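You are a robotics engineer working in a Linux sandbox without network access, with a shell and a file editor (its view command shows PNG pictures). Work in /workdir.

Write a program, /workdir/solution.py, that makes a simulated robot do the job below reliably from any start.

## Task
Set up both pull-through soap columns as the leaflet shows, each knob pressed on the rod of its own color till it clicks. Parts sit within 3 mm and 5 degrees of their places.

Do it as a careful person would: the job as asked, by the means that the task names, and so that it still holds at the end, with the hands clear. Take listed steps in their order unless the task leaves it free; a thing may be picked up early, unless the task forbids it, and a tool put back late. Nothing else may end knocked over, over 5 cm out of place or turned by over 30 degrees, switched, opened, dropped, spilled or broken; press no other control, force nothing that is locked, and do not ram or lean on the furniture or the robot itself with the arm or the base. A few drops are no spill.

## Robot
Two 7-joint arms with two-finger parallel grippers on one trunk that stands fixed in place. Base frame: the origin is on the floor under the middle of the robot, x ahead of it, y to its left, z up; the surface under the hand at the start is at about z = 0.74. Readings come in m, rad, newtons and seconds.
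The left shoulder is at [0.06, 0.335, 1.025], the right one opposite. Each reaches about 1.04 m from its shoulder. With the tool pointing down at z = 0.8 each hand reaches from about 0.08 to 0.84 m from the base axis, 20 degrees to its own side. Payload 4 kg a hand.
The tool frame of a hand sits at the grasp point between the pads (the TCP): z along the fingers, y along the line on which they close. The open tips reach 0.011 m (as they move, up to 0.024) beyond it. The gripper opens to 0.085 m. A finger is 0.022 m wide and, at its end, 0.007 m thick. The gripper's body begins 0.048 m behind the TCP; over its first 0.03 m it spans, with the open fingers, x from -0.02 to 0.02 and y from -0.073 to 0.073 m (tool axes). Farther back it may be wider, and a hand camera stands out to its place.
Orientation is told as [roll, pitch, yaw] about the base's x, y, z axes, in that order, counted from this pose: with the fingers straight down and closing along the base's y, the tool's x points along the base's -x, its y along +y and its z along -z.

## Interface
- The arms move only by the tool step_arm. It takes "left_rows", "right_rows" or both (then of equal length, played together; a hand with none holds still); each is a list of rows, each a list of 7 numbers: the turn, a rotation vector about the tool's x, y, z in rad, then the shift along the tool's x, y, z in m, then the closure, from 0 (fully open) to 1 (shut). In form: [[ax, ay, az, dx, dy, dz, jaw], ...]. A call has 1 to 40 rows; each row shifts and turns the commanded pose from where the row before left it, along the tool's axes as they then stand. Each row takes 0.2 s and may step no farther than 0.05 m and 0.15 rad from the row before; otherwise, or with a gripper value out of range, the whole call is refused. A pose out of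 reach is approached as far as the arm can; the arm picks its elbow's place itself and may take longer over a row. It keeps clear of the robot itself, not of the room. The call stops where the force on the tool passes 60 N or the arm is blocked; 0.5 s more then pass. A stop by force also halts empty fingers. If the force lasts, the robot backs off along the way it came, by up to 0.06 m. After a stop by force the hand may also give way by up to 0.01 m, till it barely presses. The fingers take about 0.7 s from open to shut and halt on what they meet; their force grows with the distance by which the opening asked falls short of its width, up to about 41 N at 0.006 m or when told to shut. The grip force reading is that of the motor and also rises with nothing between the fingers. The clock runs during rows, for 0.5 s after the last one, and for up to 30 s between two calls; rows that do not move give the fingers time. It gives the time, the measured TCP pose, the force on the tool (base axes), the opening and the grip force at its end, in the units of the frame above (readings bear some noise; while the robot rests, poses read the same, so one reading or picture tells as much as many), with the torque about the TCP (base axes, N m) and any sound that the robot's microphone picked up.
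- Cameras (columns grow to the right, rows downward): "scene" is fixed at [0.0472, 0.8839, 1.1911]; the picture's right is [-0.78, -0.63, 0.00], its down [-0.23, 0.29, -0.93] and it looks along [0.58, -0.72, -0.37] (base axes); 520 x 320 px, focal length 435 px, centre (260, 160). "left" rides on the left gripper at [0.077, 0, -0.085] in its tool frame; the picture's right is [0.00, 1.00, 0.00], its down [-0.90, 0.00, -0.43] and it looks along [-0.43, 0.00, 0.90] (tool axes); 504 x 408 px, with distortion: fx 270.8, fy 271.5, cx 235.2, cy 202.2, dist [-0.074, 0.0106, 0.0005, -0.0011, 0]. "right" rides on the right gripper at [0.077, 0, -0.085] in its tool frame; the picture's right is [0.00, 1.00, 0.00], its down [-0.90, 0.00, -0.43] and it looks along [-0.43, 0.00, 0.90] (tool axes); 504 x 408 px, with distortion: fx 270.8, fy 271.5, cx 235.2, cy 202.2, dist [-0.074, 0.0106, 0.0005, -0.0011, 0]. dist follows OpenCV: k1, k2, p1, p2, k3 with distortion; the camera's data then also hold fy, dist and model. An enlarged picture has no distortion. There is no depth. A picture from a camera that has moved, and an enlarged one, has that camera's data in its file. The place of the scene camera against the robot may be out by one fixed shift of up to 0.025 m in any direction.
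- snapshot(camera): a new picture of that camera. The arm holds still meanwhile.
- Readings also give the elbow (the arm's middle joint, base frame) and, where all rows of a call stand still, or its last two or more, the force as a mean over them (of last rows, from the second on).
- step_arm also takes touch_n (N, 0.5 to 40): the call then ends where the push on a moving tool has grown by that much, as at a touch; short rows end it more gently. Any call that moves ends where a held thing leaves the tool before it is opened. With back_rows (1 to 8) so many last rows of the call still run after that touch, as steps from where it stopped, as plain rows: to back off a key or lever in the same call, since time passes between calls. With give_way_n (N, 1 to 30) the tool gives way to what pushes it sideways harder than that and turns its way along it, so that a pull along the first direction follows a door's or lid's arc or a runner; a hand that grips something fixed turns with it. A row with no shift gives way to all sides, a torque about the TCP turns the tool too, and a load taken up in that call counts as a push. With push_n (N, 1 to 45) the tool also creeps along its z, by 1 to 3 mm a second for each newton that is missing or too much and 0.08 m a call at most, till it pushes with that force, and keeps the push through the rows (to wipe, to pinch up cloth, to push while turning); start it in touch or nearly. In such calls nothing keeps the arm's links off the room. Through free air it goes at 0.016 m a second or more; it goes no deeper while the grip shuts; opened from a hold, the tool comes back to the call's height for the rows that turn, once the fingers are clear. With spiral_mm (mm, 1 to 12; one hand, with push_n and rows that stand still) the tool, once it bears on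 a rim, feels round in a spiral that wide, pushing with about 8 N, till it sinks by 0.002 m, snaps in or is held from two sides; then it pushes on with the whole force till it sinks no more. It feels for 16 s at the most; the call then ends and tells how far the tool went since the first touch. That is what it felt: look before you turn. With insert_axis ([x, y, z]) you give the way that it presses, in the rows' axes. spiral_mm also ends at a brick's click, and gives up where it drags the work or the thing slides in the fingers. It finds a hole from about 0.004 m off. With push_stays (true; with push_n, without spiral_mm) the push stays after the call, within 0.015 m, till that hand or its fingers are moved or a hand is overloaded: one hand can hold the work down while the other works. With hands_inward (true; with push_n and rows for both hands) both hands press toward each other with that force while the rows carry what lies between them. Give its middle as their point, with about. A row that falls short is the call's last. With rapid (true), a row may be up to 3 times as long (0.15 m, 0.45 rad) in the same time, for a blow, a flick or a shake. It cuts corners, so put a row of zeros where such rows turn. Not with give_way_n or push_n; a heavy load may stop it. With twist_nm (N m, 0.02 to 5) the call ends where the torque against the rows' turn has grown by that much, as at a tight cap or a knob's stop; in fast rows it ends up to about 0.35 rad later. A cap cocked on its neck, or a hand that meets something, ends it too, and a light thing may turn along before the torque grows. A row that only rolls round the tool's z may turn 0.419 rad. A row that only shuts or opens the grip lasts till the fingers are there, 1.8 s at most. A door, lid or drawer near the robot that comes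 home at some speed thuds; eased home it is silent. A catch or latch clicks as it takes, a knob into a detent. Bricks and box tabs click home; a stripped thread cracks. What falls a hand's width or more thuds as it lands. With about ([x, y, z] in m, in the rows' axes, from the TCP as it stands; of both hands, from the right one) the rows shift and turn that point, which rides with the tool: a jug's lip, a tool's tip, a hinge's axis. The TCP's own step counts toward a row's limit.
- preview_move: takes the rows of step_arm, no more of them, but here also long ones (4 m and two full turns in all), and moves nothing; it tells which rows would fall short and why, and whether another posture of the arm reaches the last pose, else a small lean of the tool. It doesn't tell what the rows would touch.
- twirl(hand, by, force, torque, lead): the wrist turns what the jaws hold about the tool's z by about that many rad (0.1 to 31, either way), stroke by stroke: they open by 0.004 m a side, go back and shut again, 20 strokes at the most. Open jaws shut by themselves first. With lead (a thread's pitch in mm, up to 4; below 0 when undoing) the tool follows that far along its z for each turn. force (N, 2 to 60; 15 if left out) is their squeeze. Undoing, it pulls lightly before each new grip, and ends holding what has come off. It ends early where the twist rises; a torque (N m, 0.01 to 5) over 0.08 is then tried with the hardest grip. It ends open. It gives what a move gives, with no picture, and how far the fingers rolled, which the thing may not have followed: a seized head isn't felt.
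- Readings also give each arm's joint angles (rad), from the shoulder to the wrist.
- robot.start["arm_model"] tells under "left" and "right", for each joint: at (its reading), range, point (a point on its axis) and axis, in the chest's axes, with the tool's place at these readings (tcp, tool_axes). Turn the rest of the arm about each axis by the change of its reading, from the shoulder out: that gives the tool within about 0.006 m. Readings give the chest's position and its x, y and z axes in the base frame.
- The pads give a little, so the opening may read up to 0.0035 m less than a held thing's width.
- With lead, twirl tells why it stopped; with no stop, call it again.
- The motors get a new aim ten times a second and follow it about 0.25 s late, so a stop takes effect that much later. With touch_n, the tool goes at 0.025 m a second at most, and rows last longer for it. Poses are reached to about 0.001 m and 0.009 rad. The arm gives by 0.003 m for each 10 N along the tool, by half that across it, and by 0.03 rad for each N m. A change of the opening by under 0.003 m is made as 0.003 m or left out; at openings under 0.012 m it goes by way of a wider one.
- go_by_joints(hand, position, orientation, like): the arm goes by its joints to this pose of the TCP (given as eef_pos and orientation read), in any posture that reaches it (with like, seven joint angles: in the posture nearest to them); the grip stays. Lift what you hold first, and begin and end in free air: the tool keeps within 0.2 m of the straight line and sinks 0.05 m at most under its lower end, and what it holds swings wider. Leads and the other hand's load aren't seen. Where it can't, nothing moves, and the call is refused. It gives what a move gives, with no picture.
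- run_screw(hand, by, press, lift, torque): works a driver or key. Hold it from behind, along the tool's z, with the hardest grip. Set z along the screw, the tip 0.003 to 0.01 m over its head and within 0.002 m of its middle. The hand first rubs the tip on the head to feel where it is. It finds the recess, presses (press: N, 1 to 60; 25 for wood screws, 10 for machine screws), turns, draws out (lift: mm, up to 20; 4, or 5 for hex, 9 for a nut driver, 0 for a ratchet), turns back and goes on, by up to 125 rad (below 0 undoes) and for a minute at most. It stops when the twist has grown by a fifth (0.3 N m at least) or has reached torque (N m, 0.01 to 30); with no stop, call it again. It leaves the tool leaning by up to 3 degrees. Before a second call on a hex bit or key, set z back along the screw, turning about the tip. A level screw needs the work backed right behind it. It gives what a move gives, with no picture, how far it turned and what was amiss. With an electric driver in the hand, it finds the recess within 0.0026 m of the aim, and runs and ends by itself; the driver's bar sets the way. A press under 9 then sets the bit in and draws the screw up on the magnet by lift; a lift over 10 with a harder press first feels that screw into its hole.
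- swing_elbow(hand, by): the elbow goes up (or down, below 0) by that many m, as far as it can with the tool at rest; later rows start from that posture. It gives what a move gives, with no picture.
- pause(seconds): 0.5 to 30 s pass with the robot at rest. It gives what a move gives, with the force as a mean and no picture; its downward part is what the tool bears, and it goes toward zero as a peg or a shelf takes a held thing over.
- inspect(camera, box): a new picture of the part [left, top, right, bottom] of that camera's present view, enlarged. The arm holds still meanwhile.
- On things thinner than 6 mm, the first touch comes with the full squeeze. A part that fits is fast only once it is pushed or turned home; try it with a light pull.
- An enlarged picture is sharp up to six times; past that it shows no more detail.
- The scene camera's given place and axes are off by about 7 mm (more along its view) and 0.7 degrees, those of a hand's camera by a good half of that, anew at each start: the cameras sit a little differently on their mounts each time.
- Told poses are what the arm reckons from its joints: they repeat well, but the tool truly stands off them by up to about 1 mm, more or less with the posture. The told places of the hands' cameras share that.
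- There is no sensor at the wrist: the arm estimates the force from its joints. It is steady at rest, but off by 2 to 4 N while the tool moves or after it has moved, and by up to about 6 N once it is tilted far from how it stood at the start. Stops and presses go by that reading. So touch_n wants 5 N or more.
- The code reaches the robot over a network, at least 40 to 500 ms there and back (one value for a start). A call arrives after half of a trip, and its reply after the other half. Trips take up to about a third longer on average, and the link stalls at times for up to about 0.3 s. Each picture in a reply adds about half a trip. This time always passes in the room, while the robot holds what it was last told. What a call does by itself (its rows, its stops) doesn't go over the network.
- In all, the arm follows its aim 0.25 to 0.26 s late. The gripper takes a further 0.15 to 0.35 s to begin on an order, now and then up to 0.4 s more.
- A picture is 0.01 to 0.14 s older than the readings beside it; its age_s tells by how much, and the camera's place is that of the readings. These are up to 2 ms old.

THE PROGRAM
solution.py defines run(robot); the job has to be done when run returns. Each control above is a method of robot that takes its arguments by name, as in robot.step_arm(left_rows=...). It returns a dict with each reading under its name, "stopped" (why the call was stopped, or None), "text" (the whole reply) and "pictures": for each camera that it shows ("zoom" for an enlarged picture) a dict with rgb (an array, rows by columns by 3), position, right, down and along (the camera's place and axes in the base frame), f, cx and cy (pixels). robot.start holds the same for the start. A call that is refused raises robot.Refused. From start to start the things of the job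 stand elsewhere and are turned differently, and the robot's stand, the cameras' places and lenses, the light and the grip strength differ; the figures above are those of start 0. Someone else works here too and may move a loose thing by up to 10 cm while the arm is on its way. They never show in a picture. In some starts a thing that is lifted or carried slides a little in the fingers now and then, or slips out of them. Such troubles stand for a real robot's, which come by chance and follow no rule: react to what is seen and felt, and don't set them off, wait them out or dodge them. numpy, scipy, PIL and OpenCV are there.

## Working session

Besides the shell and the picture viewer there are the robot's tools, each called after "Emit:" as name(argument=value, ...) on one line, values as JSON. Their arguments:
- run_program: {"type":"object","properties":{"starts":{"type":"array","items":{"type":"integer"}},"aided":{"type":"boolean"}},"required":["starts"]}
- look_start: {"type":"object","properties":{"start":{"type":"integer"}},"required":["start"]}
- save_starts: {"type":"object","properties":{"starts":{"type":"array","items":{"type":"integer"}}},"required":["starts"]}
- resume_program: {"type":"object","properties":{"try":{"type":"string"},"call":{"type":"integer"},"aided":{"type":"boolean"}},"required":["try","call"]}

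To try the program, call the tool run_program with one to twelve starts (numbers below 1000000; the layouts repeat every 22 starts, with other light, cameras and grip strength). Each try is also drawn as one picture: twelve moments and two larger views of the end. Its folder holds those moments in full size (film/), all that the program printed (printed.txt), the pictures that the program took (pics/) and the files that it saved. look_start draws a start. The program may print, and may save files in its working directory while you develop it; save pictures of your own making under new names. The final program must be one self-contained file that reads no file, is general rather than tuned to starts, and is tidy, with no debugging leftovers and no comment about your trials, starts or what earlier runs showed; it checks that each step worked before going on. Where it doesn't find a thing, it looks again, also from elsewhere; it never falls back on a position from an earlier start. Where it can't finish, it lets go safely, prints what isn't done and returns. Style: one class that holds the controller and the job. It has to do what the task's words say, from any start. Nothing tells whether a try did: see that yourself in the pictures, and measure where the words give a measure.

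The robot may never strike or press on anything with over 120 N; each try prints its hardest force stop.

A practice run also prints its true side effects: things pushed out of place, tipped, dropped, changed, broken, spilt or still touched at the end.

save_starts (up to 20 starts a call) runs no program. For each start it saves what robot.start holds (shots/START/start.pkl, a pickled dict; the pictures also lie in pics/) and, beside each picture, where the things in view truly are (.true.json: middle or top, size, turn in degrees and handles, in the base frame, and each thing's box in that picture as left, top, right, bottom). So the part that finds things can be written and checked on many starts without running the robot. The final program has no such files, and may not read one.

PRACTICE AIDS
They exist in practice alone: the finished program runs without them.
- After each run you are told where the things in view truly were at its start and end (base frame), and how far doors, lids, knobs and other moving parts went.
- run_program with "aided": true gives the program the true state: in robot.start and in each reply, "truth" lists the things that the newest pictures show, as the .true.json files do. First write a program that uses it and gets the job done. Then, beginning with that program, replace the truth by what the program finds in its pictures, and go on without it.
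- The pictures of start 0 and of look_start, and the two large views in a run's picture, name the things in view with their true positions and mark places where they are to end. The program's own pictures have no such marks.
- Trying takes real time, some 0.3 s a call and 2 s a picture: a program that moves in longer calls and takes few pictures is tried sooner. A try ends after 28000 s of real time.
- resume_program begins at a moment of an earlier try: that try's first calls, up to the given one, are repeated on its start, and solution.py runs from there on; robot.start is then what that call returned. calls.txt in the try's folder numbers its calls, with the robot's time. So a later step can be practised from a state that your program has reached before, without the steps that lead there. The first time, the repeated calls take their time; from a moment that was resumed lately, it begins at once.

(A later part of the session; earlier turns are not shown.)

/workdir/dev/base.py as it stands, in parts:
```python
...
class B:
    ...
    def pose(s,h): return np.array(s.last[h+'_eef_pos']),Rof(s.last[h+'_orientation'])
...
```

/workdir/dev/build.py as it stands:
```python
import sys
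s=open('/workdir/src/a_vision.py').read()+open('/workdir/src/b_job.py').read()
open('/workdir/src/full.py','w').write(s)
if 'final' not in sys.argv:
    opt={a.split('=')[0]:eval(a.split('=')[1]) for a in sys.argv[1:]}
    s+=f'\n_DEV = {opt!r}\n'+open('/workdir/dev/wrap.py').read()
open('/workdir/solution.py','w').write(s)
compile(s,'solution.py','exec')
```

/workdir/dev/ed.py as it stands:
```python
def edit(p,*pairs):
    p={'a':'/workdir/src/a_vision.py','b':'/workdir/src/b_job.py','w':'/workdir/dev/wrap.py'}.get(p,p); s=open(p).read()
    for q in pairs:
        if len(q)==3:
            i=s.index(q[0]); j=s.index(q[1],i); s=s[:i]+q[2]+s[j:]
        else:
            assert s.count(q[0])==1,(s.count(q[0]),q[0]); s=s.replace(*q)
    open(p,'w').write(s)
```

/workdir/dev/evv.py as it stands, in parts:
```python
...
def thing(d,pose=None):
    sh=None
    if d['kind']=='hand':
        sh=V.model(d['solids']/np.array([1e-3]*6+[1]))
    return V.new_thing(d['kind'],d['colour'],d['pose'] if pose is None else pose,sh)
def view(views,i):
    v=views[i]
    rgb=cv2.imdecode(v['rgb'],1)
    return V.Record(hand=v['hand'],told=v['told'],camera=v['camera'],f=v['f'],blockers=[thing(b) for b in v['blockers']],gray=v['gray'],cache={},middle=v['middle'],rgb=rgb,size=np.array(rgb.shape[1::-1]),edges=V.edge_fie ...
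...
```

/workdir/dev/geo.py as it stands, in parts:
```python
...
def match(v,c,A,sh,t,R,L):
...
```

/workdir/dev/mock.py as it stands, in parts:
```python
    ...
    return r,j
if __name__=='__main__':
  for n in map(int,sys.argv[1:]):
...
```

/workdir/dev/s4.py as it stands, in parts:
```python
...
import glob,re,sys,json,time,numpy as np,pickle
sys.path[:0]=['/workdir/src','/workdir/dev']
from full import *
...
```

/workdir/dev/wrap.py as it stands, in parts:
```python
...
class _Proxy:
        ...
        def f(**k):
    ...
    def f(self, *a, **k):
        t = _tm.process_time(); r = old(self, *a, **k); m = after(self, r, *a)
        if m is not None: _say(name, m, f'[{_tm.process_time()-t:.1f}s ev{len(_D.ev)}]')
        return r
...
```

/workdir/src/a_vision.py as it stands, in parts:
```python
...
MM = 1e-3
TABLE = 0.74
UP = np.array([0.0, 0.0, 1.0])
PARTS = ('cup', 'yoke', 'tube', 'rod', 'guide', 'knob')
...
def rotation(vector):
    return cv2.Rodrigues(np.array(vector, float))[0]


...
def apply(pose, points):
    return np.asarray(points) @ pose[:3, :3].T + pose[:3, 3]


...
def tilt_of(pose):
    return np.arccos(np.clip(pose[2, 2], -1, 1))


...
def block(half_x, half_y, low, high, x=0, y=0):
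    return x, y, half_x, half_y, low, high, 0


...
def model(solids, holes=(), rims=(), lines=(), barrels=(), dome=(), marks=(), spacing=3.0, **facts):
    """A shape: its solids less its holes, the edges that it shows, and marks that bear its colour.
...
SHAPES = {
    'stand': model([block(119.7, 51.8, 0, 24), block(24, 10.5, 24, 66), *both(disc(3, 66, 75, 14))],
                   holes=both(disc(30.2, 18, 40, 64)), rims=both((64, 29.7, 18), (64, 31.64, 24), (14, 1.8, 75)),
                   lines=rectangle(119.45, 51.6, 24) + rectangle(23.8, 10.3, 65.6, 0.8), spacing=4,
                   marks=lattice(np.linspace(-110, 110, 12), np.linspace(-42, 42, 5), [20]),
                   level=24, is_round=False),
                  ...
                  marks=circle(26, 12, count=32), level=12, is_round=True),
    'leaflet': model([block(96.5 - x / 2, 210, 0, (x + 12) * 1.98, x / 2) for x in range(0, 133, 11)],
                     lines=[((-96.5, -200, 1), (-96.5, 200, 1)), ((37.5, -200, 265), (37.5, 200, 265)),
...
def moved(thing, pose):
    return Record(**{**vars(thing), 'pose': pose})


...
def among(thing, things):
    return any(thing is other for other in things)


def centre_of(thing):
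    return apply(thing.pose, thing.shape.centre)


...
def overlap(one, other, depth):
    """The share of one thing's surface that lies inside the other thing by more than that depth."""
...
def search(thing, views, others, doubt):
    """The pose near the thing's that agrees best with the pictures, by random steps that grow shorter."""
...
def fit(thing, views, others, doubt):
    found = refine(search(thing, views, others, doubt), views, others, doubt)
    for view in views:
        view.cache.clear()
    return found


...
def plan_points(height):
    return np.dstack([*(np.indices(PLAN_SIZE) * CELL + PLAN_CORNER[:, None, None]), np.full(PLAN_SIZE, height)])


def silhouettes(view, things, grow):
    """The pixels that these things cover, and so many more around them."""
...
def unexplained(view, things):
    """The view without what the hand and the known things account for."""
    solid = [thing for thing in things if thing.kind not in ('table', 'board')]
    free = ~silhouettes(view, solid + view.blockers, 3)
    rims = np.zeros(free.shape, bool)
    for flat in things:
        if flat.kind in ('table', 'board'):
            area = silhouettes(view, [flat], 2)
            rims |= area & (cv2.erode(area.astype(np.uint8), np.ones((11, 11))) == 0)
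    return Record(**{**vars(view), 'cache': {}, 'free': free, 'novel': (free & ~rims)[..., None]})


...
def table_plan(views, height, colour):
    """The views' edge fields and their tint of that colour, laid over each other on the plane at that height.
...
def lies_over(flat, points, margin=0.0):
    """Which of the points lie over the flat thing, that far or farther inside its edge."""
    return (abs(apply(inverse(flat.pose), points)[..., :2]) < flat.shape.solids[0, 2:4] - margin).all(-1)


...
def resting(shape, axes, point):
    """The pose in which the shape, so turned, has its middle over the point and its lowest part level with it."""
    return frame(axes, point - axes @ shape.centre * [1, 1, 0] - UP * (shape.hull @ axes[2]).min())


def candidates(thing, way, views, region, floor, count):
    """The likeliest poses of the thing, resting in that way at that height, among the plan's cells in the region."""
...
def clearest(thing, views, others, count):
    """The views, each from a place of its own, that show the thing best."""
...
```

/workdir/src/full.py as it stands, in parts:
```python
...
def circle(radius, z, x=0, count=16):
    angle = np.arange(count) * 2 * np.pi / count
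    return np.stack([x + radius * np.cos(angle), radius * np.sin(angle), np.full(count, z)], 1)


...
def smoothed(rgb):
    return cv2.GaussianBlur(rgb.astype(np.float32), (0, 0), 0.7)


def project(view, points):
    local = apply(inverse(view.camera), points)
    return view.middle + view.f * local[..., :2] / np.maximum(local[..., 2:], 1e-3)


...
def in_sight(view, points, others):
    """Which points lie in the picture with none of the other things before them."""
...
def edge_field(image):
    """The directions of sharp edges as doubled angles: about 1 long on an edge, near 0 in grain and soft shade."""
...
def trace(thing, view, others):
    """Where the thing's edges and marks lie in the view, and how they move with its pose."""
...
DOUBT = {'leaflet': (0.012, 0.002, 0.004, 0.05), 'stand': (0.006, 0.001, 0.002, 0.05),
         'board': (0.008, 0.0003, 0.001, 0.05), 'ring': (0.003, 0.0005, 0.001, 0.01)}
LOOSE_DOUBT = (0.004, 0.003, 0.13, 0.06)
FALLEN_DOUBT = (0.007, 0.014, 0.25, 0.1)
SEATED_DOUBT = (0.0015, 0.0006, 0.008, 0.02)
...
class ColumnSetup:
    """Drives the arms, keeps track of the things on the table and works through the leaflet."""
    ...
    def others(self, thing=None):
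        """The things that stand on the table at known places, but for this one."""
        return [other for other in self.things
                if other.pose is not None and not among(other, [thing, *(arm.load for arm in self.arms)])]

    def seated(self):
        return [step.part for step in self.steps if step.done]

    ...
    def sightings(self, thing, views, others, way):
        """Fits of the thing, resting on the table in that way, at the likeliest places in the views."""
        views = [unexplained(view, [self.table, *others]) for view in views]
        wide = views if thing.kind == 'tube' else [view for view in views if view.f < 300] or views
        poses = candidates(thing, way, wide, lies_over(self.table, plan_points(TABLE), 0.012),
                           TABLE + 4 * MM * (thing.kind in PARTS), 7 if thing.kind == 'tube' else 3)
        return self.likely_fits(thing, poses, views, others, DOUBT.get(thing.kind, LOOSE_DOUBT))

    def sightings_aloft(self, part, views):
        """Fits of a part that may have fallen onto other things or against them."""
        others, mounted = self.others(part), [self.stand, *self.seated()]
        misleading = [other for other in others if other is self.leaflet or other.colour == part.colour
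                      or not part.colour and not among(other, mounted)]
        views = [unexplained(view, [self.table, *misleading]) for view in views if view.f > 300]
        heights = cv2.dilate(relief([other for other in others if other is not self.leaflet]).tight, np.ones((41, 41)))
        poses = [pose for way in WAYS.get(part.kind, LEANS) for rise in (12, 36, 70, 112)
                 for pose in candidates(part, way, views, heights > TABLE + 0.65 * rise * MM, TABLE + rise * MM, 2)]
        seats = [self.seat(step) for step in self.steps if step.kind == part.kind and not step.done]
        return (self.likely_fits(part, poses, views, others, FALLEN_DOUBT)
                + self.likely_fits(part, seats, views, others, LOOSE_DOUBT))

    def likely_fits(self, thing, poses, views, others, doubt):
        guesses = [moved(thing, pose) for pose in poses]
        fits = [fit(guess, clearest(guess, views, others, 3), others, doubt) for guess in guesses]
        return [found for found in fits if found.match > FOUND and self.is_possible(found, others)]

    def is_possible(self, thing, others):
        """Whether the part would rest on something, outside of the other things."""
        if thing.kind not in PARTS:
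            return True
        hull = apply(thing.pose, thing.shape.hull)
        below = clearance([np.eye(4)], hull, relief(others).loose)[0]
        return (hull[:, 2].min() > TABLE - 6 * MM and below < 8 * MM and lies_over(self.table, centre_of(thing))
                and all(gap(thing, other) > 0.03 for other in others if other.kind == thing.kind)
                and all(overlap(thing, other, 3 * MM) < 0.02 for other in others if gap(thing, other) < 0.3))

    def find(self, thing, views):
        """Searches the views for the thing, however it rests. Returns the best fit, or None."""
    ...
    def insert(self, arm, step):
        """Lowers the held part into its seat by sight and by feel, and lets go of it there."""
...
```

```bash
cd /workdir && ls runs/027_start60/*.pkl runs/027_start56/*.pkl; ls runs/*/survey*.pkl | wc -l; ls dev; cat > dev/sv.py <<'E'
import sys,pickle; sys.path[:0]=['/workdir/src','/workdir/dev']
from full import *
def load(path):
    d=pickle.load(open(path,'rb'))
    for v in d['views']:
        v.rgb=cv2.imdecode(v.rgb,1); v.edges=edge_field(smoothed(v.rgb)); v.cache={}
    class R: start=pickle.load(open('/workdir/shots/0/start.pkl','rb'))
    j=ColumnSetup(R); j.things=d['things']; j.table=d['table']; j.steps=d['steps']; j.leaflet,j.stand=j.things[:2]
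    return j,d['views'],d['truth']
def draw(v,things,col=(255,0,0)):
    im=v.rgb.copy()
    for t in things:
        p=trace(t,v,[])
        if p:
            for q in p.pixels[:p.count]: cv2.circle(im,(int(round(q[0])),int(round(q[1]))),0,col,-1)
    return im
E
cat > /tmp/v.py <<'E'
import sys; sys.path[:0]=['/workdir/dev']
from sv import *
j,V,T=load('/workdir/runs/027_start60/survey2.pkl')
P=np.array([[0.81,0.112,0.766]]); ims=[]
for i,v in enumerate(V):
    if in_sight(v,P,[])[0]: print(i,v.f,project(v,P).round()); ims.append(v.rgb)
ims=(ims+[0*ims[0]]*6)[:6]
cv2.imwrite('/tmp/o.png',np.vstack([np.hstack(ims[:3]),np.hstack(ims[3:])])[...,::-1])
print(j.table.pose.round(3), j.table.shape.solids)
E
python /tmp/v.py
```

```text
runs/027_start56/ev.pkl
runs/027_start56/survey2.pkl
runs/027_start56/survey3.pkl
runs/027_start56/survey4.pkl
runs/027_start60/ev.pkl
runs/027_start60/survey10.pkl
runs/027_start60/survey11.pkl
runs/027_start60/survey12.pkl
runs/027_start60/survey13.pkl
runs/027_start60/survey14.pkl
runs/027_start60/survey2.pkl
runs/027_start60/survey3.pkl
runs/027_start60/survey4.pkl
runs/027_start60/survey5.pkl
runs/027_start60/survey6.pkl
runs/027_start60/survey7.pkl
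runs/027_start60/survey8.pkl
runs/027_start60/survey9.pkl
189
base.py
build.py
collect.py
data.py
drops.py
e1.py
e2.py
e3.py
e4.py
e5.py
e6.py
ed.py
evv.py
g1.py
geo.py
k1.py
k2.py
k3.py
k4.py
k5.py
lg.sh
m.png
m1.png
m2.png
mkw.py
mock.py
mont.py
off.py
off2.py
off3.py
off4.py
off5.py
probe1.py
s1.py
s2.py
s3.py
s4.py
show.py
src_v1
src_v2
src_v3
src_v4
src_v5
src_v6
stats.py
sv.py
t1.py
t10.py
t11.py
t12.py
t2.py
t3.py
t4.py
t5.py
t6.py
t7.py
t8.py
t9.py
u1.py
u2.py
u3.py
u4.py
u5.py
viz.py
worlds.pkl
wrap.py
0 242.8 [[183. 316.]]
3 242.8 [[153. 224.]]
4 452.2 [[279. 352.]]
15 242.8 [[457. 204.]]
17 447.0 [[473. 314.]]
[[ 0.    -1.     0.     0.699]
 [ 1.     0.     0.     0.024]
 [ 0.     0.     1.     0.74 ]
 [ 0.     0.     0.     1.   ]] [[ 0.     0.     0.524  0.319 -0.001  0.     0.   ]]
```

View /tmp/o.png

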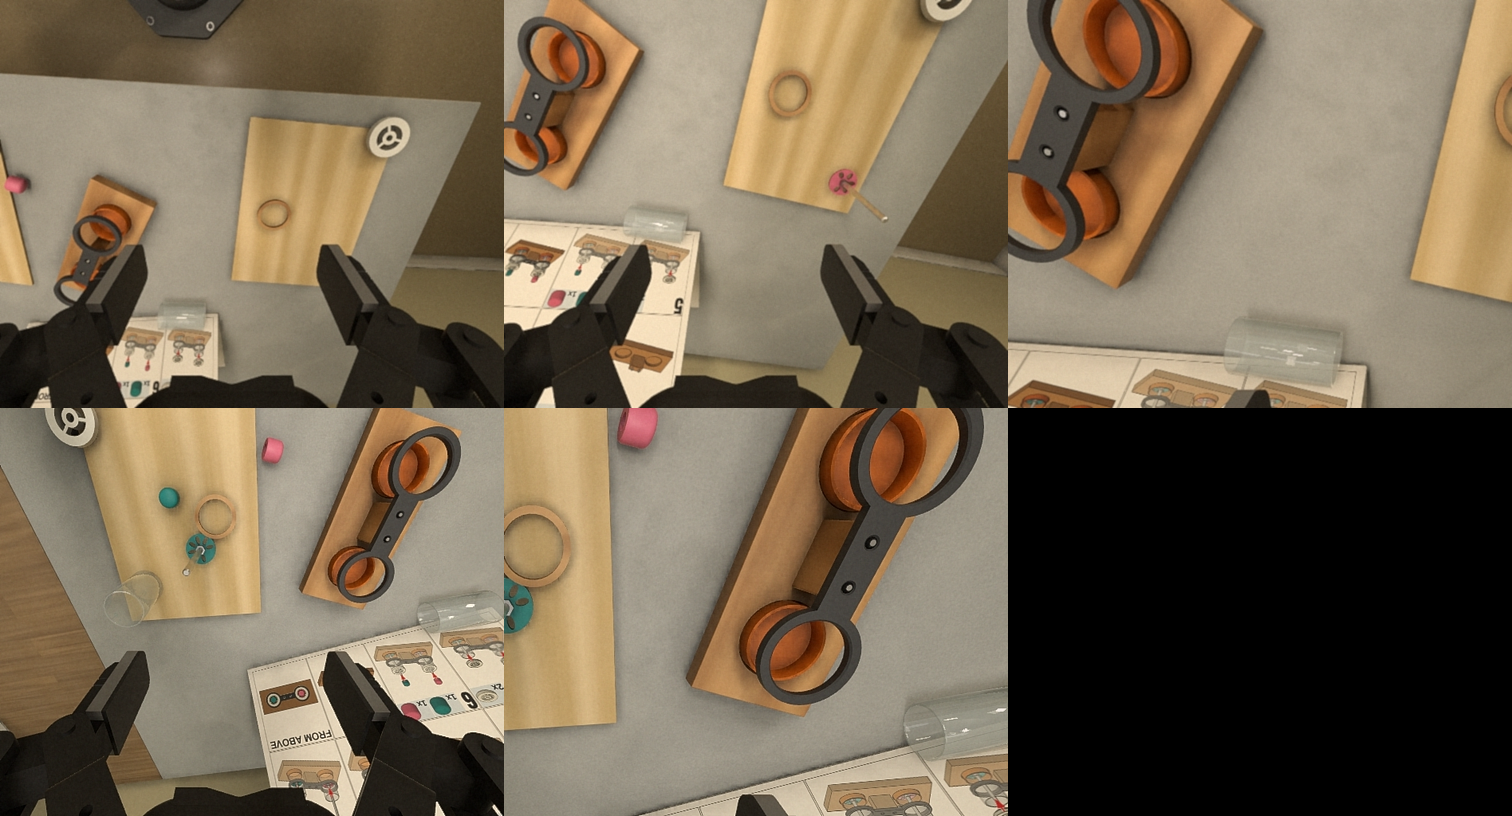

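```bash
cd /workdir && cat > /tmp/v.py <<'E'
import sys; sys.path[:0]=['/workdir/dev']
from sv import *
for k in (2,3,4,5):
    j,V,T=load(f'/workdir/runs/027_start60/survey{k}.pkl')
    tube=[t for t in j.things if t.kind=='tube' and t.was_lifted and not among(t,j.seated())][0]; tube.pose=None
    O=j.others(tube)
    g=moved(tube,resting(tube.shape,rotation(UP*np.radians(97))@rotation([0,1.57,0]),np.array([.81,.112,.74])))
    vs=clearest(g,V,O,3); f=fit(g,vs,O,LOOSE_DOUBT)
    print(k,'true fit',round(f.match,2),round(f.evidence),centre_of(f).round(3),j.is_possible(f,O),[round(trace(f,v,O).share,2) for v in vs], [(o.kind,round(overlap(f,o,3*MM),2)) for o in O if overlap(f,o,3*MM)])
    U=[unexplained(v,[j.table,*O]) for v in V]
    C=candidates(tube,'lying',U,lies_over(j.table,plan_points(TABLE),.012),TABLE+.004,14)
    print([centre_of(moved(tube,c))[:2].round(2).tolist() for c in C])
    if k==2:
        L=table_plan(U,TABLE+.03,None); cv2.imwrite('/tmp/o.png',np.hstack([np.clip(L[2]*300,0,255)[::-1,::-1].astype(np.uint8)[...,None].repeat(3,2)[:408],draw(vs[0],[f,j.leaflet])[...,::-1]]))
E
OMP_NUM_THREADS=1 python /tmp/v.py
```

```text
2 true fit 0.51 98 [0.809 0.112 0.766] False [np.float64(0.88), np.float64(0.77), np.float64(0.92)] [('leaflet', np.float64(0.03))]
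[[0.84, 0.24], [0.82, 0.23], [0.86, 0.24], [0.88, 0.25], [0.94, 0.25], [0.91, 0.25], [0.82, 0.12], [0.78, 0.12], [0.85, 0.22], [0.79, 0.1], [0.76, 0.11], [0.79, 0.23], [0.42, 0.42], [0.87, 0.22]]
3 true fit 0.55 95 [0.81  0.111 0.766] False [np.float64(0.85), np.float64(1.0), np.float64(0.51)] [('leaflet', np.float64(0.02))]
[[0.41, -0.21], [0.41, -0.37], [0.41, -0.29], [0.41, -0.24], [0.41, -0.18], [0.87, 0.24], [0.41, -0.34], [0.41, -0.27], [0.41, 0.31], [0.85, 0.24], [0.41, 0.17], [0.92, 0.25], [0.41, -0.31], [0.41, -0.39]]
4 true fit 0.52 107 [0.81  0.112 0.767] True [np.float64(0.95), np.float64(1.0), np.float64(0.9)] [('leaflet', np.float64(0.01))]
[[0.86, 0.24], [0.89, 0.25], [0.93, 0.25], [0.82, 0.12], [0.79, 0.12], [0.84, 0.24], [0.88, -0.11], [0.79, 0.09], [0.7, -0.25], [0.83, 0.53], [0.88, -0.09], [0.98, -0.45], [0.42, -0.37], [0.68, 0.27]]
5 true fit 0.59 108 [0.809 0.111 0.767] True [np.float64(1.0), np.float64(0.66), np.float64(0.36)] [('leaflet', np.float64(0.0))]
[[0.41, -0.31], [0.41, -0.35], [0.41, -0.22], [0.41, -0.37], [0.41, -0.27], [0.41, -0.07], [0.41, -0.4], [0.41, -0.19], [0.41, -0.25], [0.41, 0.37], [0.41, -0.43], [0.87, 0.25], [0.41, -0.1], [0.41, -0.05]]
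```

View /tmp/o.png

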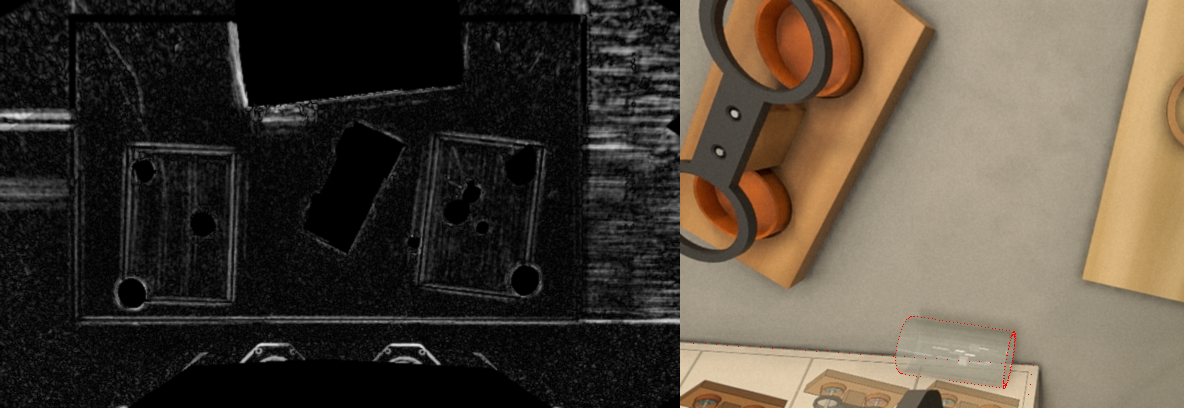

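```bash
cd /workdir && cat > /tmp/sl.py <<'E'
import glob,re
for f in sorted(glob.glob('runs/*/log.txt')):
    L=open(f).read().split('\n')
    for i,l in enumerate(L):
        if 'TROUBLE' in l and 'slipped' in l and not any('FORCED' in x for x in L[max(0,i-6):i]):
            kind=re.search(r'the (\w+) slipped',l).group(1)
            p=[x for x in L[max(0,i-4):i] if ' #' in x and ' n0' not in x][-1]
            pos=re.search(r'(\[[^\]]*\]) F',p).group(1); row=re.search(r' n(\d+)',p).group(1); st=re.search(r'row (\d+)',p)
            tr=[x.split('TRUTH')[1] for x in L[i:i+70] if 'TRUTH' in x and kind in x][:1]
            print(f[5:-8],kind,pos,f"{st.group(1) if st else '-'}/{row}",*tr)
E
python /tmp/sl.py; grep -l "slipped" runs/02[124]*/printed.txt | xargs grep -h slipped | sort | uniq -c; python - <<'E'
import json,glob
for f in glob.glob('/workdir/shots/12/pics/*.true.json'):
    d=json.load(open(f)); d=d if isinstance(d,list) else d.get('things',d)
    print([t for t in d if 'leaflet' in t['name']])
E
```

```text
011_start5 yoke [651.1, 276.4, 855.0] 4/21  double ring yoke [0.572, -0.022, 0.81] 0
011_start7 cup [590.1, -71.6, 857.0] 11/17  end cup [0.582, -0.132, 0.753] 7
011_start8 tube [495.6, 182.5, 918.7] 14/17  column tube [0.408, 0.194, 0.766] 90
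012_start7 yoke [597.5, 233.8, 797.8] -/3  double ring yoke [0.54, 0.009, 0.81] 0
013_start10 guide [405.2, -387.8, 828.3] 5/15  spoked rod guide [0.38, -0.438, 0.753] 0
014_start12 guide [419.8, 314.9, 869.1] 8/14  spoked rod guide [0.38, 0.361, 0.753] 0
016_start0 cup [597.8, 139.2, 810.1] 8/8  end cup [0.599, 0.137, 0.767] 0
016_start1 yoke [603.5, 255.5, 851.8] 3/17  double ring yoke [0.562, -0.046, 0.81] 0
016_start5 cup [650.6, -178.8, 865.8] 13/23  end cup [0.69, -0.233, 0.75] 0
016_start5 yoke [650.7, 275.7, 854.7] 5/21  double ring yoke [0.572, -0.022, 0.81] 0
017_start1 tube [581.5, -184.3, 918.3] 5/12  column tube [0.463, -0.143, 0.766] 90
017_start1 knob [681.4, -121.6, 899.0] 7/11  teal knob [0.759, -0.136, 0.751] 180
017_start17 knob [369.8, -211.6, 891.0] 11/18  pink knob [0.366, -0.207, 0.752] 98
017_start21 yoke [582.8, 229.0, 855.7] 5/16  double ring yoke [0.573, 0.235, 0.75] 0
017_start5 yoke [647.7, 265.3, 854.7] 5/21  double ring yoke [0.571, -0.022, 0.81] 0
018_start19 cup [491.0, -125.0, 809.7] -/8  end cup [0.491, -0.125, 0.767] 0
018_start7 guide [549.5, 179.0, 885.5] 10/15  spoked rod guide [0.57, 0.23, 0.753] 0
019_start30 cup [316.5, -201.0, 848.1] 5/18  end cup [0.433, 0.026, 0.767] 0
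019_start30 tube [512.2, -335.4, 915.9] 4/20
019_start32 yoke [624.8, 273.6, 797.9] 3/3  double ring yoke [0.562, 0.027, 0.757] 22
019_start32 yoke [560.6, -21.4, 855.0] 16/19  double ring yoke [0.562, 0.027, 0.757] 22
019_start32 rod [594.2, 37.4, 992.5] 17/20  pink disc rod [0.577, 0.083, 0.803] 0
020_start35 rod [597.2, 107.2, 991.5] 14/16  pink disc rod [0.61, 0.232, 0.756] 96
020_start35 knob [439.5, -143.7, 892.4] 10/16  teal knob [0.309, -0.169, 0.751] 0
020_start36 cup [433.1, -182.8, 848.9] 7/18  end cup [0.39, -0.213, 0.756] 0
020_start37 cup [492.6, -60.7, 849.2] 8/14  end cup [0.465, -0.118, 0.756] 0
020_start41 yoke [435.1, -102.9, 856.6] 22/23  double ring yoke [0.46, -0.044, 0.758] 25
020_start41 tube [384.1, -395.3, 916.5] 5/17  column tube [0.371, -0.412, 0.791] 0
020_start41 tube [380.1, -388.4, 915.4] 6/17  column tube [0.367, -0.414, 0.791] 0
020_start41 guide [270.2, 295.2, 899.7] 4/24  spoked rod guide [0.329, 0.287, 0.754] 1
023_start45 cup [473.1, 72.4, 848.7] 10/17  end cup [0.452, 0.133, 0.754] 8
026_start56 guide [491.3, 234.2, 910.0] 11/14  spoked rod guide [0.456, 0.26, 0.747] 0
027_start15 knob [706.0, -88.9, 873.4] 10/18  teal knob [0.77, -0.033, 0.752] 98
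027_start37 yoke [711.6, 324.3, 911.8] 7/24  double ring yoke [0.584, 0.022, 0.81] 0
027_start56 tube [573.0, -112.4, 916.9] 12/19  column tube [0.575, -0.047, 0.766] 90
027_start60 tube [590.6, 130.0, 915.7] 15/21  column tube [0.81, 0.112, 0.766] 90
      1 Mishap: the cup slipped out of the left hand.
      1 Mishap: the cup slipped out of the right hand.
      1 Mishap: the guide slipped out of the left hand.
      1 Mishap: the guide slipped out of the right hand.
      3 Mishap: the rod slipped out of the right hand.
      1 Mishap: the yoke slipped out of the left hand.
[{'name': 'column mould leaflet', 'centre': [0.83, 0.085, 0.873], 'size': [0.42, 0.193, 0.265], 'yaw': -84.0, 'tilt': 0, 'foot_top_z': [0.74, 1.005], 'box': [118, 78, 223, 192]}]
[{'name': 'column mould leaflet', 'centre': [0.83, 0.085, 0.873], 'size': [0.42, 0.193, 0.265], 'yaw': -84.0, 'tilt': 0, 'foot_top_z': [0.74, 1.005], 'box': [235, 259, 515, 437]}]
[{'name': 'column mould leaflet', 'centre': [0.83, 0.085, 0.873], 'size': [0.42, 0.193, 0.265], 'yaw': -84.0, 'tilt': 0, 'foot_top_z': [0.74, 1.005], 'box': [12, 257, 254, 437]}]
```

```bash
cd /workdir && cat dev/off5.py; head -30 dev/off4.py; ls runs/*/survey*.pkl | sed 's/.survey.*//' | uniq -c | awk '{printf "%s:%s ",substr($2,6),$1}'; grep -E "TROUBLE|TRUTH|measure t|find " runs/027_start56/log.txt | sed -n '/slipped/,$p' | head -24 | cut -c1-150
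```

```text
import glob,re,sys,numpy as np
sys.path[:0]=['/workdir/src','/workdir/dev']
import full as V, evv
np.set_printoptions(precision=1,suppress=True)
rows=[]
for f in sorted(sum([glob.glob(f'/workdir/runs/{p}_*/log.txt') for p in sys.argv[1:]],[])):
    run=f.split('/')[-2]; ev,views=evv.load(run); L=open(f).read().split('\n')
    for i,l in enumerate(L):
        if 'release knob' in l:
            j=max(k for k in range(i) if 'measure_load knob' in L[k]); 
            if not any('heard' in x for x in L[j-4:j]): continue
            n=int(re.search(r'ev(\d+)',L[j]).group(1)); e=ev[n-1]
            m=next(x for x in L[i:] if 'sits_in_place knob m' in x); fe=ev[int(re.search(r'fit\[(\d+)',m).group(1))]
            seat=fe['start']['pose']; final=(V.apply(fe['pose'],V.UP*.012)-V.apply(seat,V.UP*.012))*1e3
            pos=lambda k:np.array(eval(re.search(r'(\[[^\]]*\]) F',next(x for x in L[k::-1] if ' F ' in x)).group(1)))
            shift=pos(i)-pos(j)
            vw=evv.view(views,e['views'][0])
            g=V.new_thing('knob',e['start']['colour'],seat)
            r=V.fit(g,[vw],[],V.SEATED_DOUBT)
            pred=(V.apply(r.pose,V.UP*.012)-V.apply(seat,V.UP*.012))*1e3
            free=(V.apply(e['pose'],V.UP*.012)-V.apply(seat,V.UP*.012))*1e3
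            F=re.search(r' F (\[.*?\])',next(x for x in L[j::-1] if ' F ' in x)).group(1)
            rows.append([*(pred+shift)[:2],*(free+shift)[:2],*final[:2],*pred[:2]])
            print(run[4:],f'm{r.match:.2f}',(pred+shift)[:2],'free',(free+shift)[:2],'final',final,'shift',shift[:2],F)
r=np.array(rows); print('resid seated',(r[:,:2]-r[:,4:6]).std(),'free',(r[:,2:4]-r[:,4:6]).std(),'final',r[:,4:6].std(),'before centring',r[:,6:].std())
import glob,pickle,sys,numpy as np
sys.path[:0]=['/workdir/src']
from full import *
rows={}
for f in sorted(sum([glob.glob(f'/workdir/runs/{p}_*/ev.pkl') for p in sys.argv[1:]],[])):
    ev,vw=pickle.load(open(f,'rb'))
    for e in ev:
        if e['who']=='sits_in_place':
            k=e['start']['kind']; top=UP*HANDLING[k].top*MM; d=(apply(e['pose'],top)-apply(e['start']['pose'],top))*1e3
            rows.setdefault(k,[]).append((np.hypot(*d[:2]),abs(d[2]),np.degrees(tilt_of(e['pose'])),-e['match']))
for k,v in rows.items():
    v=np.array(v); s=-np.sort(-v,0); print(k,len(v),'lat med',np.median(v[:,0]).round(1),s[:4,0].round(1),'dz',s[:4,1].round(1),'tilt',s[:4,2].round(1),'match',-s[:4,3].round(2))
012_start15:1 012_start2:1 012_start7:2 012_start8:1 013_start10:1 013_start15:4 013_start16:4 013_start4:13 013_start9:12 014_start11:2 014_start12:1 014_start15:1 016_start0:2 016_start1:5 016_start11:3 016_start12:1 016_start2:2 016_start5:14 016_start7:1 016_start8:1 017_start1:3 017_start17:2 017_start18:1 017_start20:13 017_start21:2 017_start3:1 017_start5:12 017_start6:1 018_start0:2 018_start10:2 018_start13:12 018_start14:2 018_start19:3 018_start20:12 018_start5:2 018_start7:3 019_start30:4 019_start32:3 020_start35:2 020_start36:1 020_start37:1 020_start41:4 023_start44:6 023_start45:1 026_start56:2 026_start59:1 027_start15:1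 027_start37:1 027_start56:3 027_start59:1 027_start60:13  327.6 TROUBLE RuntimeError('the tube slipped out of the right hand') 
 327.6   TRUTH column tube [0.575, -0.047, 0.766] 90
 365.5   TRUTH thumb nut [0.518, -0.718, 0.746] 0
 370.2 find tube m0.46 [539.3, 64.4, 779.9] t42.7 h-5.6 [22.1s ev209]
 406.2 find tube m0.48 [466.4, 118.6, 851.3] t12.0 h-0.6 [23.4s ev241]
 433.0 find tube NONE [25.9s ev273]
 433.0 TROUBLE RuntimeError('the tube was not found') 
 496.6 find tube m0.62 [617.5, -58.4, 765.2] t90.1 h2.6 [24.7s ev324]
 532.3 measure tube m0.78 [617.9, -57.2, 764.8] t89.7 h93.8 ERR [-1, 0, -1] tilt 90 [0.2s ev336]
 537.0 measure tube m0.78 [618.3, -57.8, 763.0] t89.3 h110.7 ERR [-1, -1, -3] tilt 90 [0.2s ev341]
 559.2   TRUTH column tube [0.343, 0.139, 0.766] 90
 573.5 measure tube m0.72 [322.3, 97.5, 763.7] t89.0 h64.6 ERR [0, -1, -2] tilt 90 [0.2s ev345]
 579.2 measure tube m0.74 [323.2, 97.9, 764.0] t89.7 h71.9 ERR [1, -1, -2] tilt 90 [0.2s ev348]
 602.0   TRUTH column tube [0.398, 0.019, 0.785] 0
 608.9 measure tube m0.71 [398.2, 18.1, 737.6] t0.5 h137.1 ERR [1, -1, -2] tilt 0 [0.7s ev379]
 613.1 measure tube m0.73 [398.0, 18.2, 739.1] t0.4 h137.0 ERR [0, -1, -1] tilt 0 [0.2s ev382]
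 654.1 TROUBLE RuntimeError('the tube stuck 7 mm above its seat') 
 678.3   TRUTH column tube [0.528, 0.043, 0.806] 0
 743.0   TRUTH teal disc rod [0.482, -0.139, 0.809] 0
 763.2   TRUTH teal disc rod [0.527, 0.044, 0.824] 0
 807.1   TRUTH pink disc rod [0.492, 0.166, 0.824] 0
 844.6   TRUTH spoked rod guide [0.493, 0.166, 0.852] 0
 885.5   TRUTH spoked rod guide [0.527, 0.043, 0.852] 0
 927.0   TRUTH teal knob [0.528, 0.044, 0.888] 0
```

```bash
cd /workdir && cat > /tmp/v.py <<'E'
import sys,glob,pickle,re; sys.path[:0]=['/workdir/dev']
from sv import *
for r in sorted(glob.glob('/workdir/runs/0*_start*')):
    fs=sorted(glob.glob(r+'/survey*.pkl'),key=lambda f:int(re.search(r'(\d+)\.pkl',f).group(1)))
    if not fs or r.split('/')[-1]<'016': continue
    out=[]
    for f in fs[:5]:
        d=pickle.load(open(f,'rb')); t=d['table']; c=apply(t.pose,t.shape.hull)
        S=[s.part for s in d['steps'] if s.done]
        m=[p.kind[0] for p in d['things'] if p.kind in PARTS and getattr(p,'was_lifted',0) and not among(p,S)]
        out.append(f"{''.join(m)}:{c[:,0].min()*1e3:.0f}/{np.sort(c[:,0])[3]*1e3:.0f},{c[:,1].min()*1e3:.0f},{c[:,1].max()*1e3:.0f}")
    print(r.split('/')[-1].replace('start',''),*out)
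E
python /tmp/v.py
```

```text
016_0 c:330/330,-450,600 y:330/330,-450,600
016_1 c:280/280,-550,500 y:280/280,-550,500 t:278/278,-550,500 t:272/272,-550,500 t:278/278,-550,500
016_11 c:316/316,-552,500 t:330/330,-552,500 :304/304,-550,500
016_12 y:230/230,-400,650
016_2 c:182/182,-498,550 c:180/180,-498,550
016_5 c:282/282,-550,500 y:246/246,-550,500 t:280/280,-550,500 k:256/256,-550,500 k:280/280,-550,500
016_7 t:280/280,-500,550
016_8 t:232/232,-448,598
017_1 t:280/280,-550,500 g:280/280,-550,500 k:278/278,-550,500
017_17 g:230/230,-600,448 k:230/230,-598,448
017_18 k:330/330,-500,550
017_20 :230/230,-448,598 :228/228,-448,598 k:230/230,-448,598 k:230/230,-448,598 k:228/228,-448,598
017_21 y:232/232,-550,500 g:230/230,-550,500
017_3 k:326/326,-550,502
017_5 y:282/282,-550,500 r:280/280,-550,500 r:280/280,-550,500 r:258/258,-550,500 r:280/280,-550,500
017_6 g:280/280,-400,648
018_0 r:330/330,-450,600 g:330/330,-450,600
018_10 r:280/280,-600,450 k:280/280,-600,450
018_13 r:280/280,-500,550 k:280/280,-500,552 k:280/280,-500,550 k:278/278,-500,552 k:280/280,-500,552
018_14 k:280/280,-548,498 k:278/278,-548,498
018_19 c:180/180,-600,448 r:178/178,-600,448 k:182/182,-600,448
018_20 :230/230,-448,598 k:228/228,-448,598 k:230/230,-448,598 k:228/228,-448,598 k:228/228,-448,598
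018_5 r:282/282,-550,500 k:280/280,-550,500
018_7 g:280/280,-500,550 g:278/278,-500,548 k:278/278,-500,548
019_30 c:230/230,-450,600 t:228/228,-450,598 :232/232,-450,598 :230/230,-450,600
019_32 y:282/282,-598,450 y:280/280,-598,450 r:282/282,-598,450
020_35 r:280/280,-500,550 k:280/280,-500,550
020_36 c:280/280,-550,498
020_37 c:330/330,-498,550
020_41 y:182/182,-600,450 t:178/178,-600,450 t:182/182,-600,450 g:180/180,-600,450
023_44 :328/328,-448,600 :328/328,-448,600 :328/328,-448,600 :328/328,-448,600 :328/328,-448,600
023_45 c:280/280,-550,500
026_56 :228/228,-400,650 g:228/228,-400,648
026_59 k:330/330,-498,550
027_15 k:330/330,-500,552
027_37 y:332/332,-498,550
027_56 t:228/228,-400,650 t:228/228,-400,648 :228/228,-400,650
027_59 :330/330,-498,550
027_60 t:380/380,-500,548 t:380/380,-500,546 t:380/380,-498,548 t:380/380,-500,548 t:380/380,-500,548
```

```bash
cd /workdir && cat > /tmp/v.py <<'E'
import sys; sys.path[:0]=['/workdir/dev']
from sv import *
ims=[]
for run,k,P in (('027_start60',2,None),('027_start56',2,([.575,-.047,.74],3))):
    j,V,T=load(f'/workdir/runs/{run}/survey{k}.pkl')
    tube=[t for t in j.things if t.kind=='tube' and t.was_lifted and not among(t,j.seated())][0]; tube.pose=None
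    O=j.others(tube)
    f=j.find(tube,V); vs=clearest(f,[v for v in V if v.f>300],O,3); print(f.match,f.evidence,[round(trace(f,v,O).share,2) for v in vs])
    row=[draw(v,[f]) for v in vs[:2]]
    if P:
        g=moved(tube,resting(tube.shape,rotation(UP*np.radians(P[1]))@rotation([0,1.57,0]),np.array(P[0])))
        vs=clearest(g,V,O,3); f=fit(g,vs,O,LOOSE_DOUBT)
        print(k,'true fit',round(f.match,2),round(f.evidence),centre_of(f).round(3),j.is_possible(f,O))
        U=[unexplained(v,[j.table,*O]) for v in V]
        C=candidates(tube,'lying',U,lies_over(j.table,plan_points(TABLE),.012),TABLE+.004,14)
        print([centre_of(moved(tube,c))[:2].round(2).tolist() for c in C])
    row=(row+[draw(vs[-1 if not P else 0],[f])]*3)[:3]
    ims.append(np.hstack(row))
cv2.imwrite('/tmp/o.png',np.vstack(ims)[...,::-1])
E
OMP_NUM_THREADS=1 python /tmp/v.py
```

```text
0.7320162362890184 57.89017566272846 [np.float64(0.88), np.float64(0.07)]
0.4617195711626704 44.14944292740901 [np.float64(0.84), np.float64(0.79), np.float64(0.09)]
2 true fit 0.53 99 [ 0.573 -0.048  0.765] True
[[0.56, -0.04], [0.96, 0.49], [0.97, 0.51], [0.96, 0.46], [0.96, 0.58], [0.96, 0.43], [0.54, -0.04], [0.98, 0.44], [0.59, -0.03], [1.0, 0.49], [1.0, 0.45], [0.98, 0.47], [1.0, 0.52], [0.96, 0.53]]
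```

View /tmp/o.png

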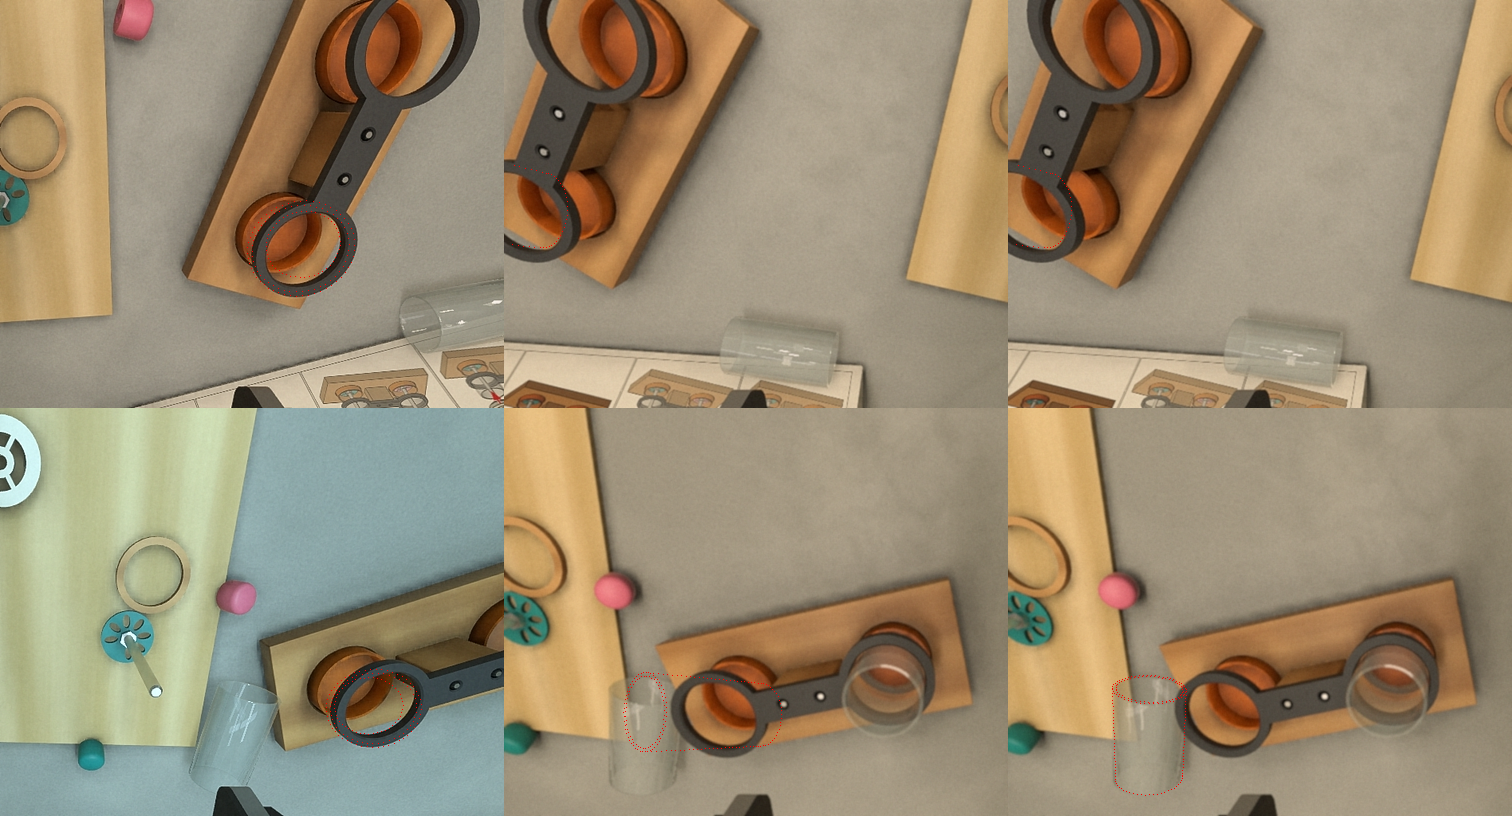

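```bash
cd /workdir && cat > dev/lost.py <<'E'
"""search for lost parts in recorded surveys: python dev/lost.py kinds part/parts [runs glob]"""
import sys,glob,pickle,re,time; sys.path[:0]=['/workdir/dev']
from sv import *
def cases(pat):
    for r in sorted(glob.glob(f'/workdir/runs/{pat}_start*')):
        if r.split('/')[-1]<'016' or not glob.glob(r+'/survey*.pkl'): continue
        L=open(r+'/log.txt').read().split('\n'); k=0; last={}; seen={}
        for l in L:
            m=re.search(r'TRUTH (.*) (\[.*\]) (\d+)',l)
            if m:
                kind=next((p for p in PARTS[::-1] if p in m.group(1)),None)
                if kind and 'board' not in m.group(1): last[kind]=(np.array(eval(m.group(2))),int(m.group(3)))
            if re.match(r'\s*[\d.]+ survey',l):
                k+=1
                if glob.glob(f'{r}/survey{k}.pkl'):
                    d=pickle.load(open(f'{r}/survey{k}.pkl','rb')); S=[s.part for s in d['steps'] if s.done]
                    for i,p in enumerate(d['things']):
                        if p.kind in last and getattr(p,'was_lifted',0) and not among(p,S) and (p.pose is None or np.linalg.norm(centre_of(p)-last[p.kind][0])>.03):
                            key=(p.kind,tuple(last[p.kind][0])); seen[key]=seen.get(key,0)+1
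                            if seen[key]<=5: yield r,k,i,p.kind,last[p.kind]
def prep(r,k,i):
    j,V,T=load(f'{r}/survey{k}.pkl')
    for t in j.things: t.shape=SHAPES[t.kind]; t.was_lifted=getattr(t,'was_lifted',False)
    p=j.things[i]; p.pose=None
    return j,V,p
if __name__=='__main__':
    a,b=map(int,sys.argv[2].split('/'))
    C=[c for c in cases(sys.argv[3] if len(sys.argv)>3 else '*') if c[3] in sys.argv[1].split(',')]
    for r,k,i,kind,(P,tilt) in C[a::b]:
        j,V,p=prep(r,k,i); t=time.process_time(); f=j.find(p,V)
        d=np.linalg.norm(centre_of(f)-P)*1e3 if f else 999
        print(r.split('/')[-1].replace('start',''),k,kind,P.tolist(),tilt,'|','ok ' if d<8 else 'BAD',f"d{d:.0f} m{f.match:.2f} e{f.evidence:.0f} t{np.degrees(tilt_of(f.pose)):.0f}" if f else 'none',f'{time.process_time()-t:.0f}s',flush=True)
E
export OMP_NUM_THREADS=1; (python dev/lost.py tube 0/2 > /tmp/l0 2>&1 & python dev/lost.py tube 1/2 > /tmp/l1 2>&1; wait); sort /tmp/l0 /tmp/l1
```

```text
016_11 3 tube [0.588, -0.313, 0.791] 0 | ok  d3 m0.61 e169 t0 26s
016_5 4 tube [0.493, -0.362, 0.791] 0 | ok  d2 m0.68 e207 t0 3s
016_7 2 tube [0.565, 0.292, 0.791] 0 | ok  d2 m0.71 e226 t0 3s
016_8 2 tube [0.459, 0.394, 0.791] 0 | ok  d1 m0.75 e207 t0 3s
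017_1 2 tube [0.463, -0.143, 0.766] 90 | ok  d2 m0.50 e67 t89 22s
019_30 3 tube [0.506, 0.134, 0.806] 0 | BAD d468 m0.77 e239 t0 3s
020_41 3 tube [0.371, -0.412, 0.791] 0 | ok  d2 m0.74 e105 t1 2s
020_41 4 tube [0.367, -0.414, 0.791] 0 | ok  d5 m0.78 e79 t2 3s
027_56 2 tube [0.575, -0.047, 0.766] 90 | BAD d105 m0.46 e44 t39 21s
027_56 3 tube [0.575, -0.047, 0.766] 90 | ok  d2 m0.62 e124 t90 24s
027_60 2 tube [0.81, 0.112, 0.766] 90 | BAD d229 m0.73 e58 t32 23s
027_60 4 tube [0.59, 0.003, 0.806] 0 | BAD d127 m0.41 e34 t22 23s
027_60 5 tube [0.59, 0.003, 0.806] 0 | BAD d124 m0.50 e40 t25 23s
027_60 6 tube [0.59, 0.003, 0.806] 0 | BAD d130 m0.66 e55 t36 22s
027_60 7 tube [0.59, 0.003, 0.806] 0 | BAD d127 m0.70 e51 t32 24s
027_60 8 tube [0.59, 0.003, 0.806] 0 | BAD none 24s
```

```bash
cd /workdir && cat > /tmp/e.py <<'E'
import sys; sys.path.insert(0,'/workdir/dev')
from ed import edit
edit('a',
("model([block(96.5 - x / 2, 210, 0, (x + 12) * 1.98, x / 2) for x in range(0, 133, 11)],",
 "model([block(96.5 - x / 2, 222, 0, (x + 9) * 1.98, x / 2) for x in range(0, 133, 7)],"),
('''    rims = np.zeros(free.shape, bool)
    for flat in things:
        if flat.kind in ('table', 'board'):
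            area = silhouettes(view, [flat], 2)
            rims |= area & (cv2.erode(area.astype(np.uint8), np.ones((11, 11))) == 0)
''','''    rims = np.zeros(free.shape, bool)
    for flat in things:
        if flat.kind in ('table', 'board'):
            area = silhouettes(view, [flat], 2 if flat.kind == 'board' else 12)
            rims |= area & (cv2.erode(silhouettes(view, [flat], 0).astype(np.uint8), np.ones((7, 7))) == 0)
'''))
edit('b',
('''        poses = candidates(thing, way, wide, lies_over(self.table, plan_points(TABLE), 0.012),
                           TABLE + 4 * MM * (thing.kind in PARTS), 7 if thing.kind == 'tube' else 3)
        return self.likely_fits(thing, poses, views, others, DOUBT.get(thing.kind, LOOSE_DOUBT))
''','''        points = plan_points(TABLE)
        region = lies_over(self.table, points, 0.012) & (points[..., 0] < (0.9 if thing.kind in PARTS else 2))
        poses = candidates(thing, way, wide, region, TABLE + 4 * MM * (thing.kind in PARTS), 8 if thing.kind == 'tube' else 3)
        return self.likely_fits(thing, poses, views, others, DOUBT.get(thing.kind, LYING_DOUBT if way == 'lying' else LOOSE_DOUBT))
'''),
('''        views = [unexplained(view, [self.table, *misleading]) for view in views if view.f > 300]
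''','''        views = [unexplained(view, [self.table, *misleading]) for view in views]
        close = [view for view in views if view.f > 300]
'''),
("candidates(part, way, views, heights > TABLE","candidates(part, way, close, heights > TABLE"),
("FALLEN_DOUBT = ","LYING_DOUBT = (0.009, 0.003, 0.13, 0.06)\nFALLEN_DOUBT = "),
("overlap(thing, other, 3 * MM) < 0.02 for other in others if gap","overlap(thing, other, (6 if other is self.leaflet else 3) * MM) < 0.02 for other in others if gap"),
)
E
python /tmp/e.py; python dev/build.py; sed -i "s/if kind and 'board' not in m.group(1): last/if kind and 'board' not in m.group(1) and not (kind=='tube' and abs(eval(m.group(2))[2]-.806)<.002): last/" dev/lost.py
export OMP_NUM_THREADS=1; (python dev/lost.py tube 0/2 > /tmp/l0 2>&1 & python dev/lost.py tube 1/2 > /tmp/l1 2>&1; wait); sort /tmp/l0 /tmp/l1
```

```text
016_11 3 tube [0.588, -0.313, 0.791] 0 | ok  d3 m0.61 e169 t0 27s
016_5 4 tube [0.493, -0.362, 0.791] 0 | ok  d2 m0.68 e207 t0 3s
016_7 2 tube [0.565, 0.292, 0.791] 0 | ok  d2 m0.71 e226 t0 3s
016_8 2 tube [0.459, 0.394, 0.791] 0 | ok  d1 m0.75 e207 t0 3s
017_1 2 tube [0.463, -0.143, 0.766] 90 | BAD none 24s
020_41 3 tube [0.371, -0.412, 0.791] 0 | ok  d2 m0.74 e105 t1 3s
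020_41 4 tube [0.367, -0.414, 0.791] 0 | ok  d5 m0.78 e79 t2 2s
027_56 2 tube [0.575, -0.047, 0.766] 90 | BAD d105 m0.46 e44 t39 25s
027_56 3 tube [0.575, -0.047, 0.766] 90 | ok  d2 m0.62 e124 t90 25s
027_60 2 tube [0.81, 0.112, 0.766] 90 | BAD none 24s
027_60 4 tube [0.599, -0.351, 0.791] 0 | BAD d509 m0.48 e87 t89 26s
027_60 5 tube [0.599, -0.351, 0.791] 0 | BAD d321 m0.38 e28 t48 25s
027_60 6 tube [0.599, -0.351, 0.791] 0 | BAD d509 m0.50 e77 t91 26s
027_60 7 tube [0.599, -0.351, 0.791] 0 | BAD none 24s
027_60 8 tube [0.599, -0.351, 0.791] 0 | BAD none 26s
```

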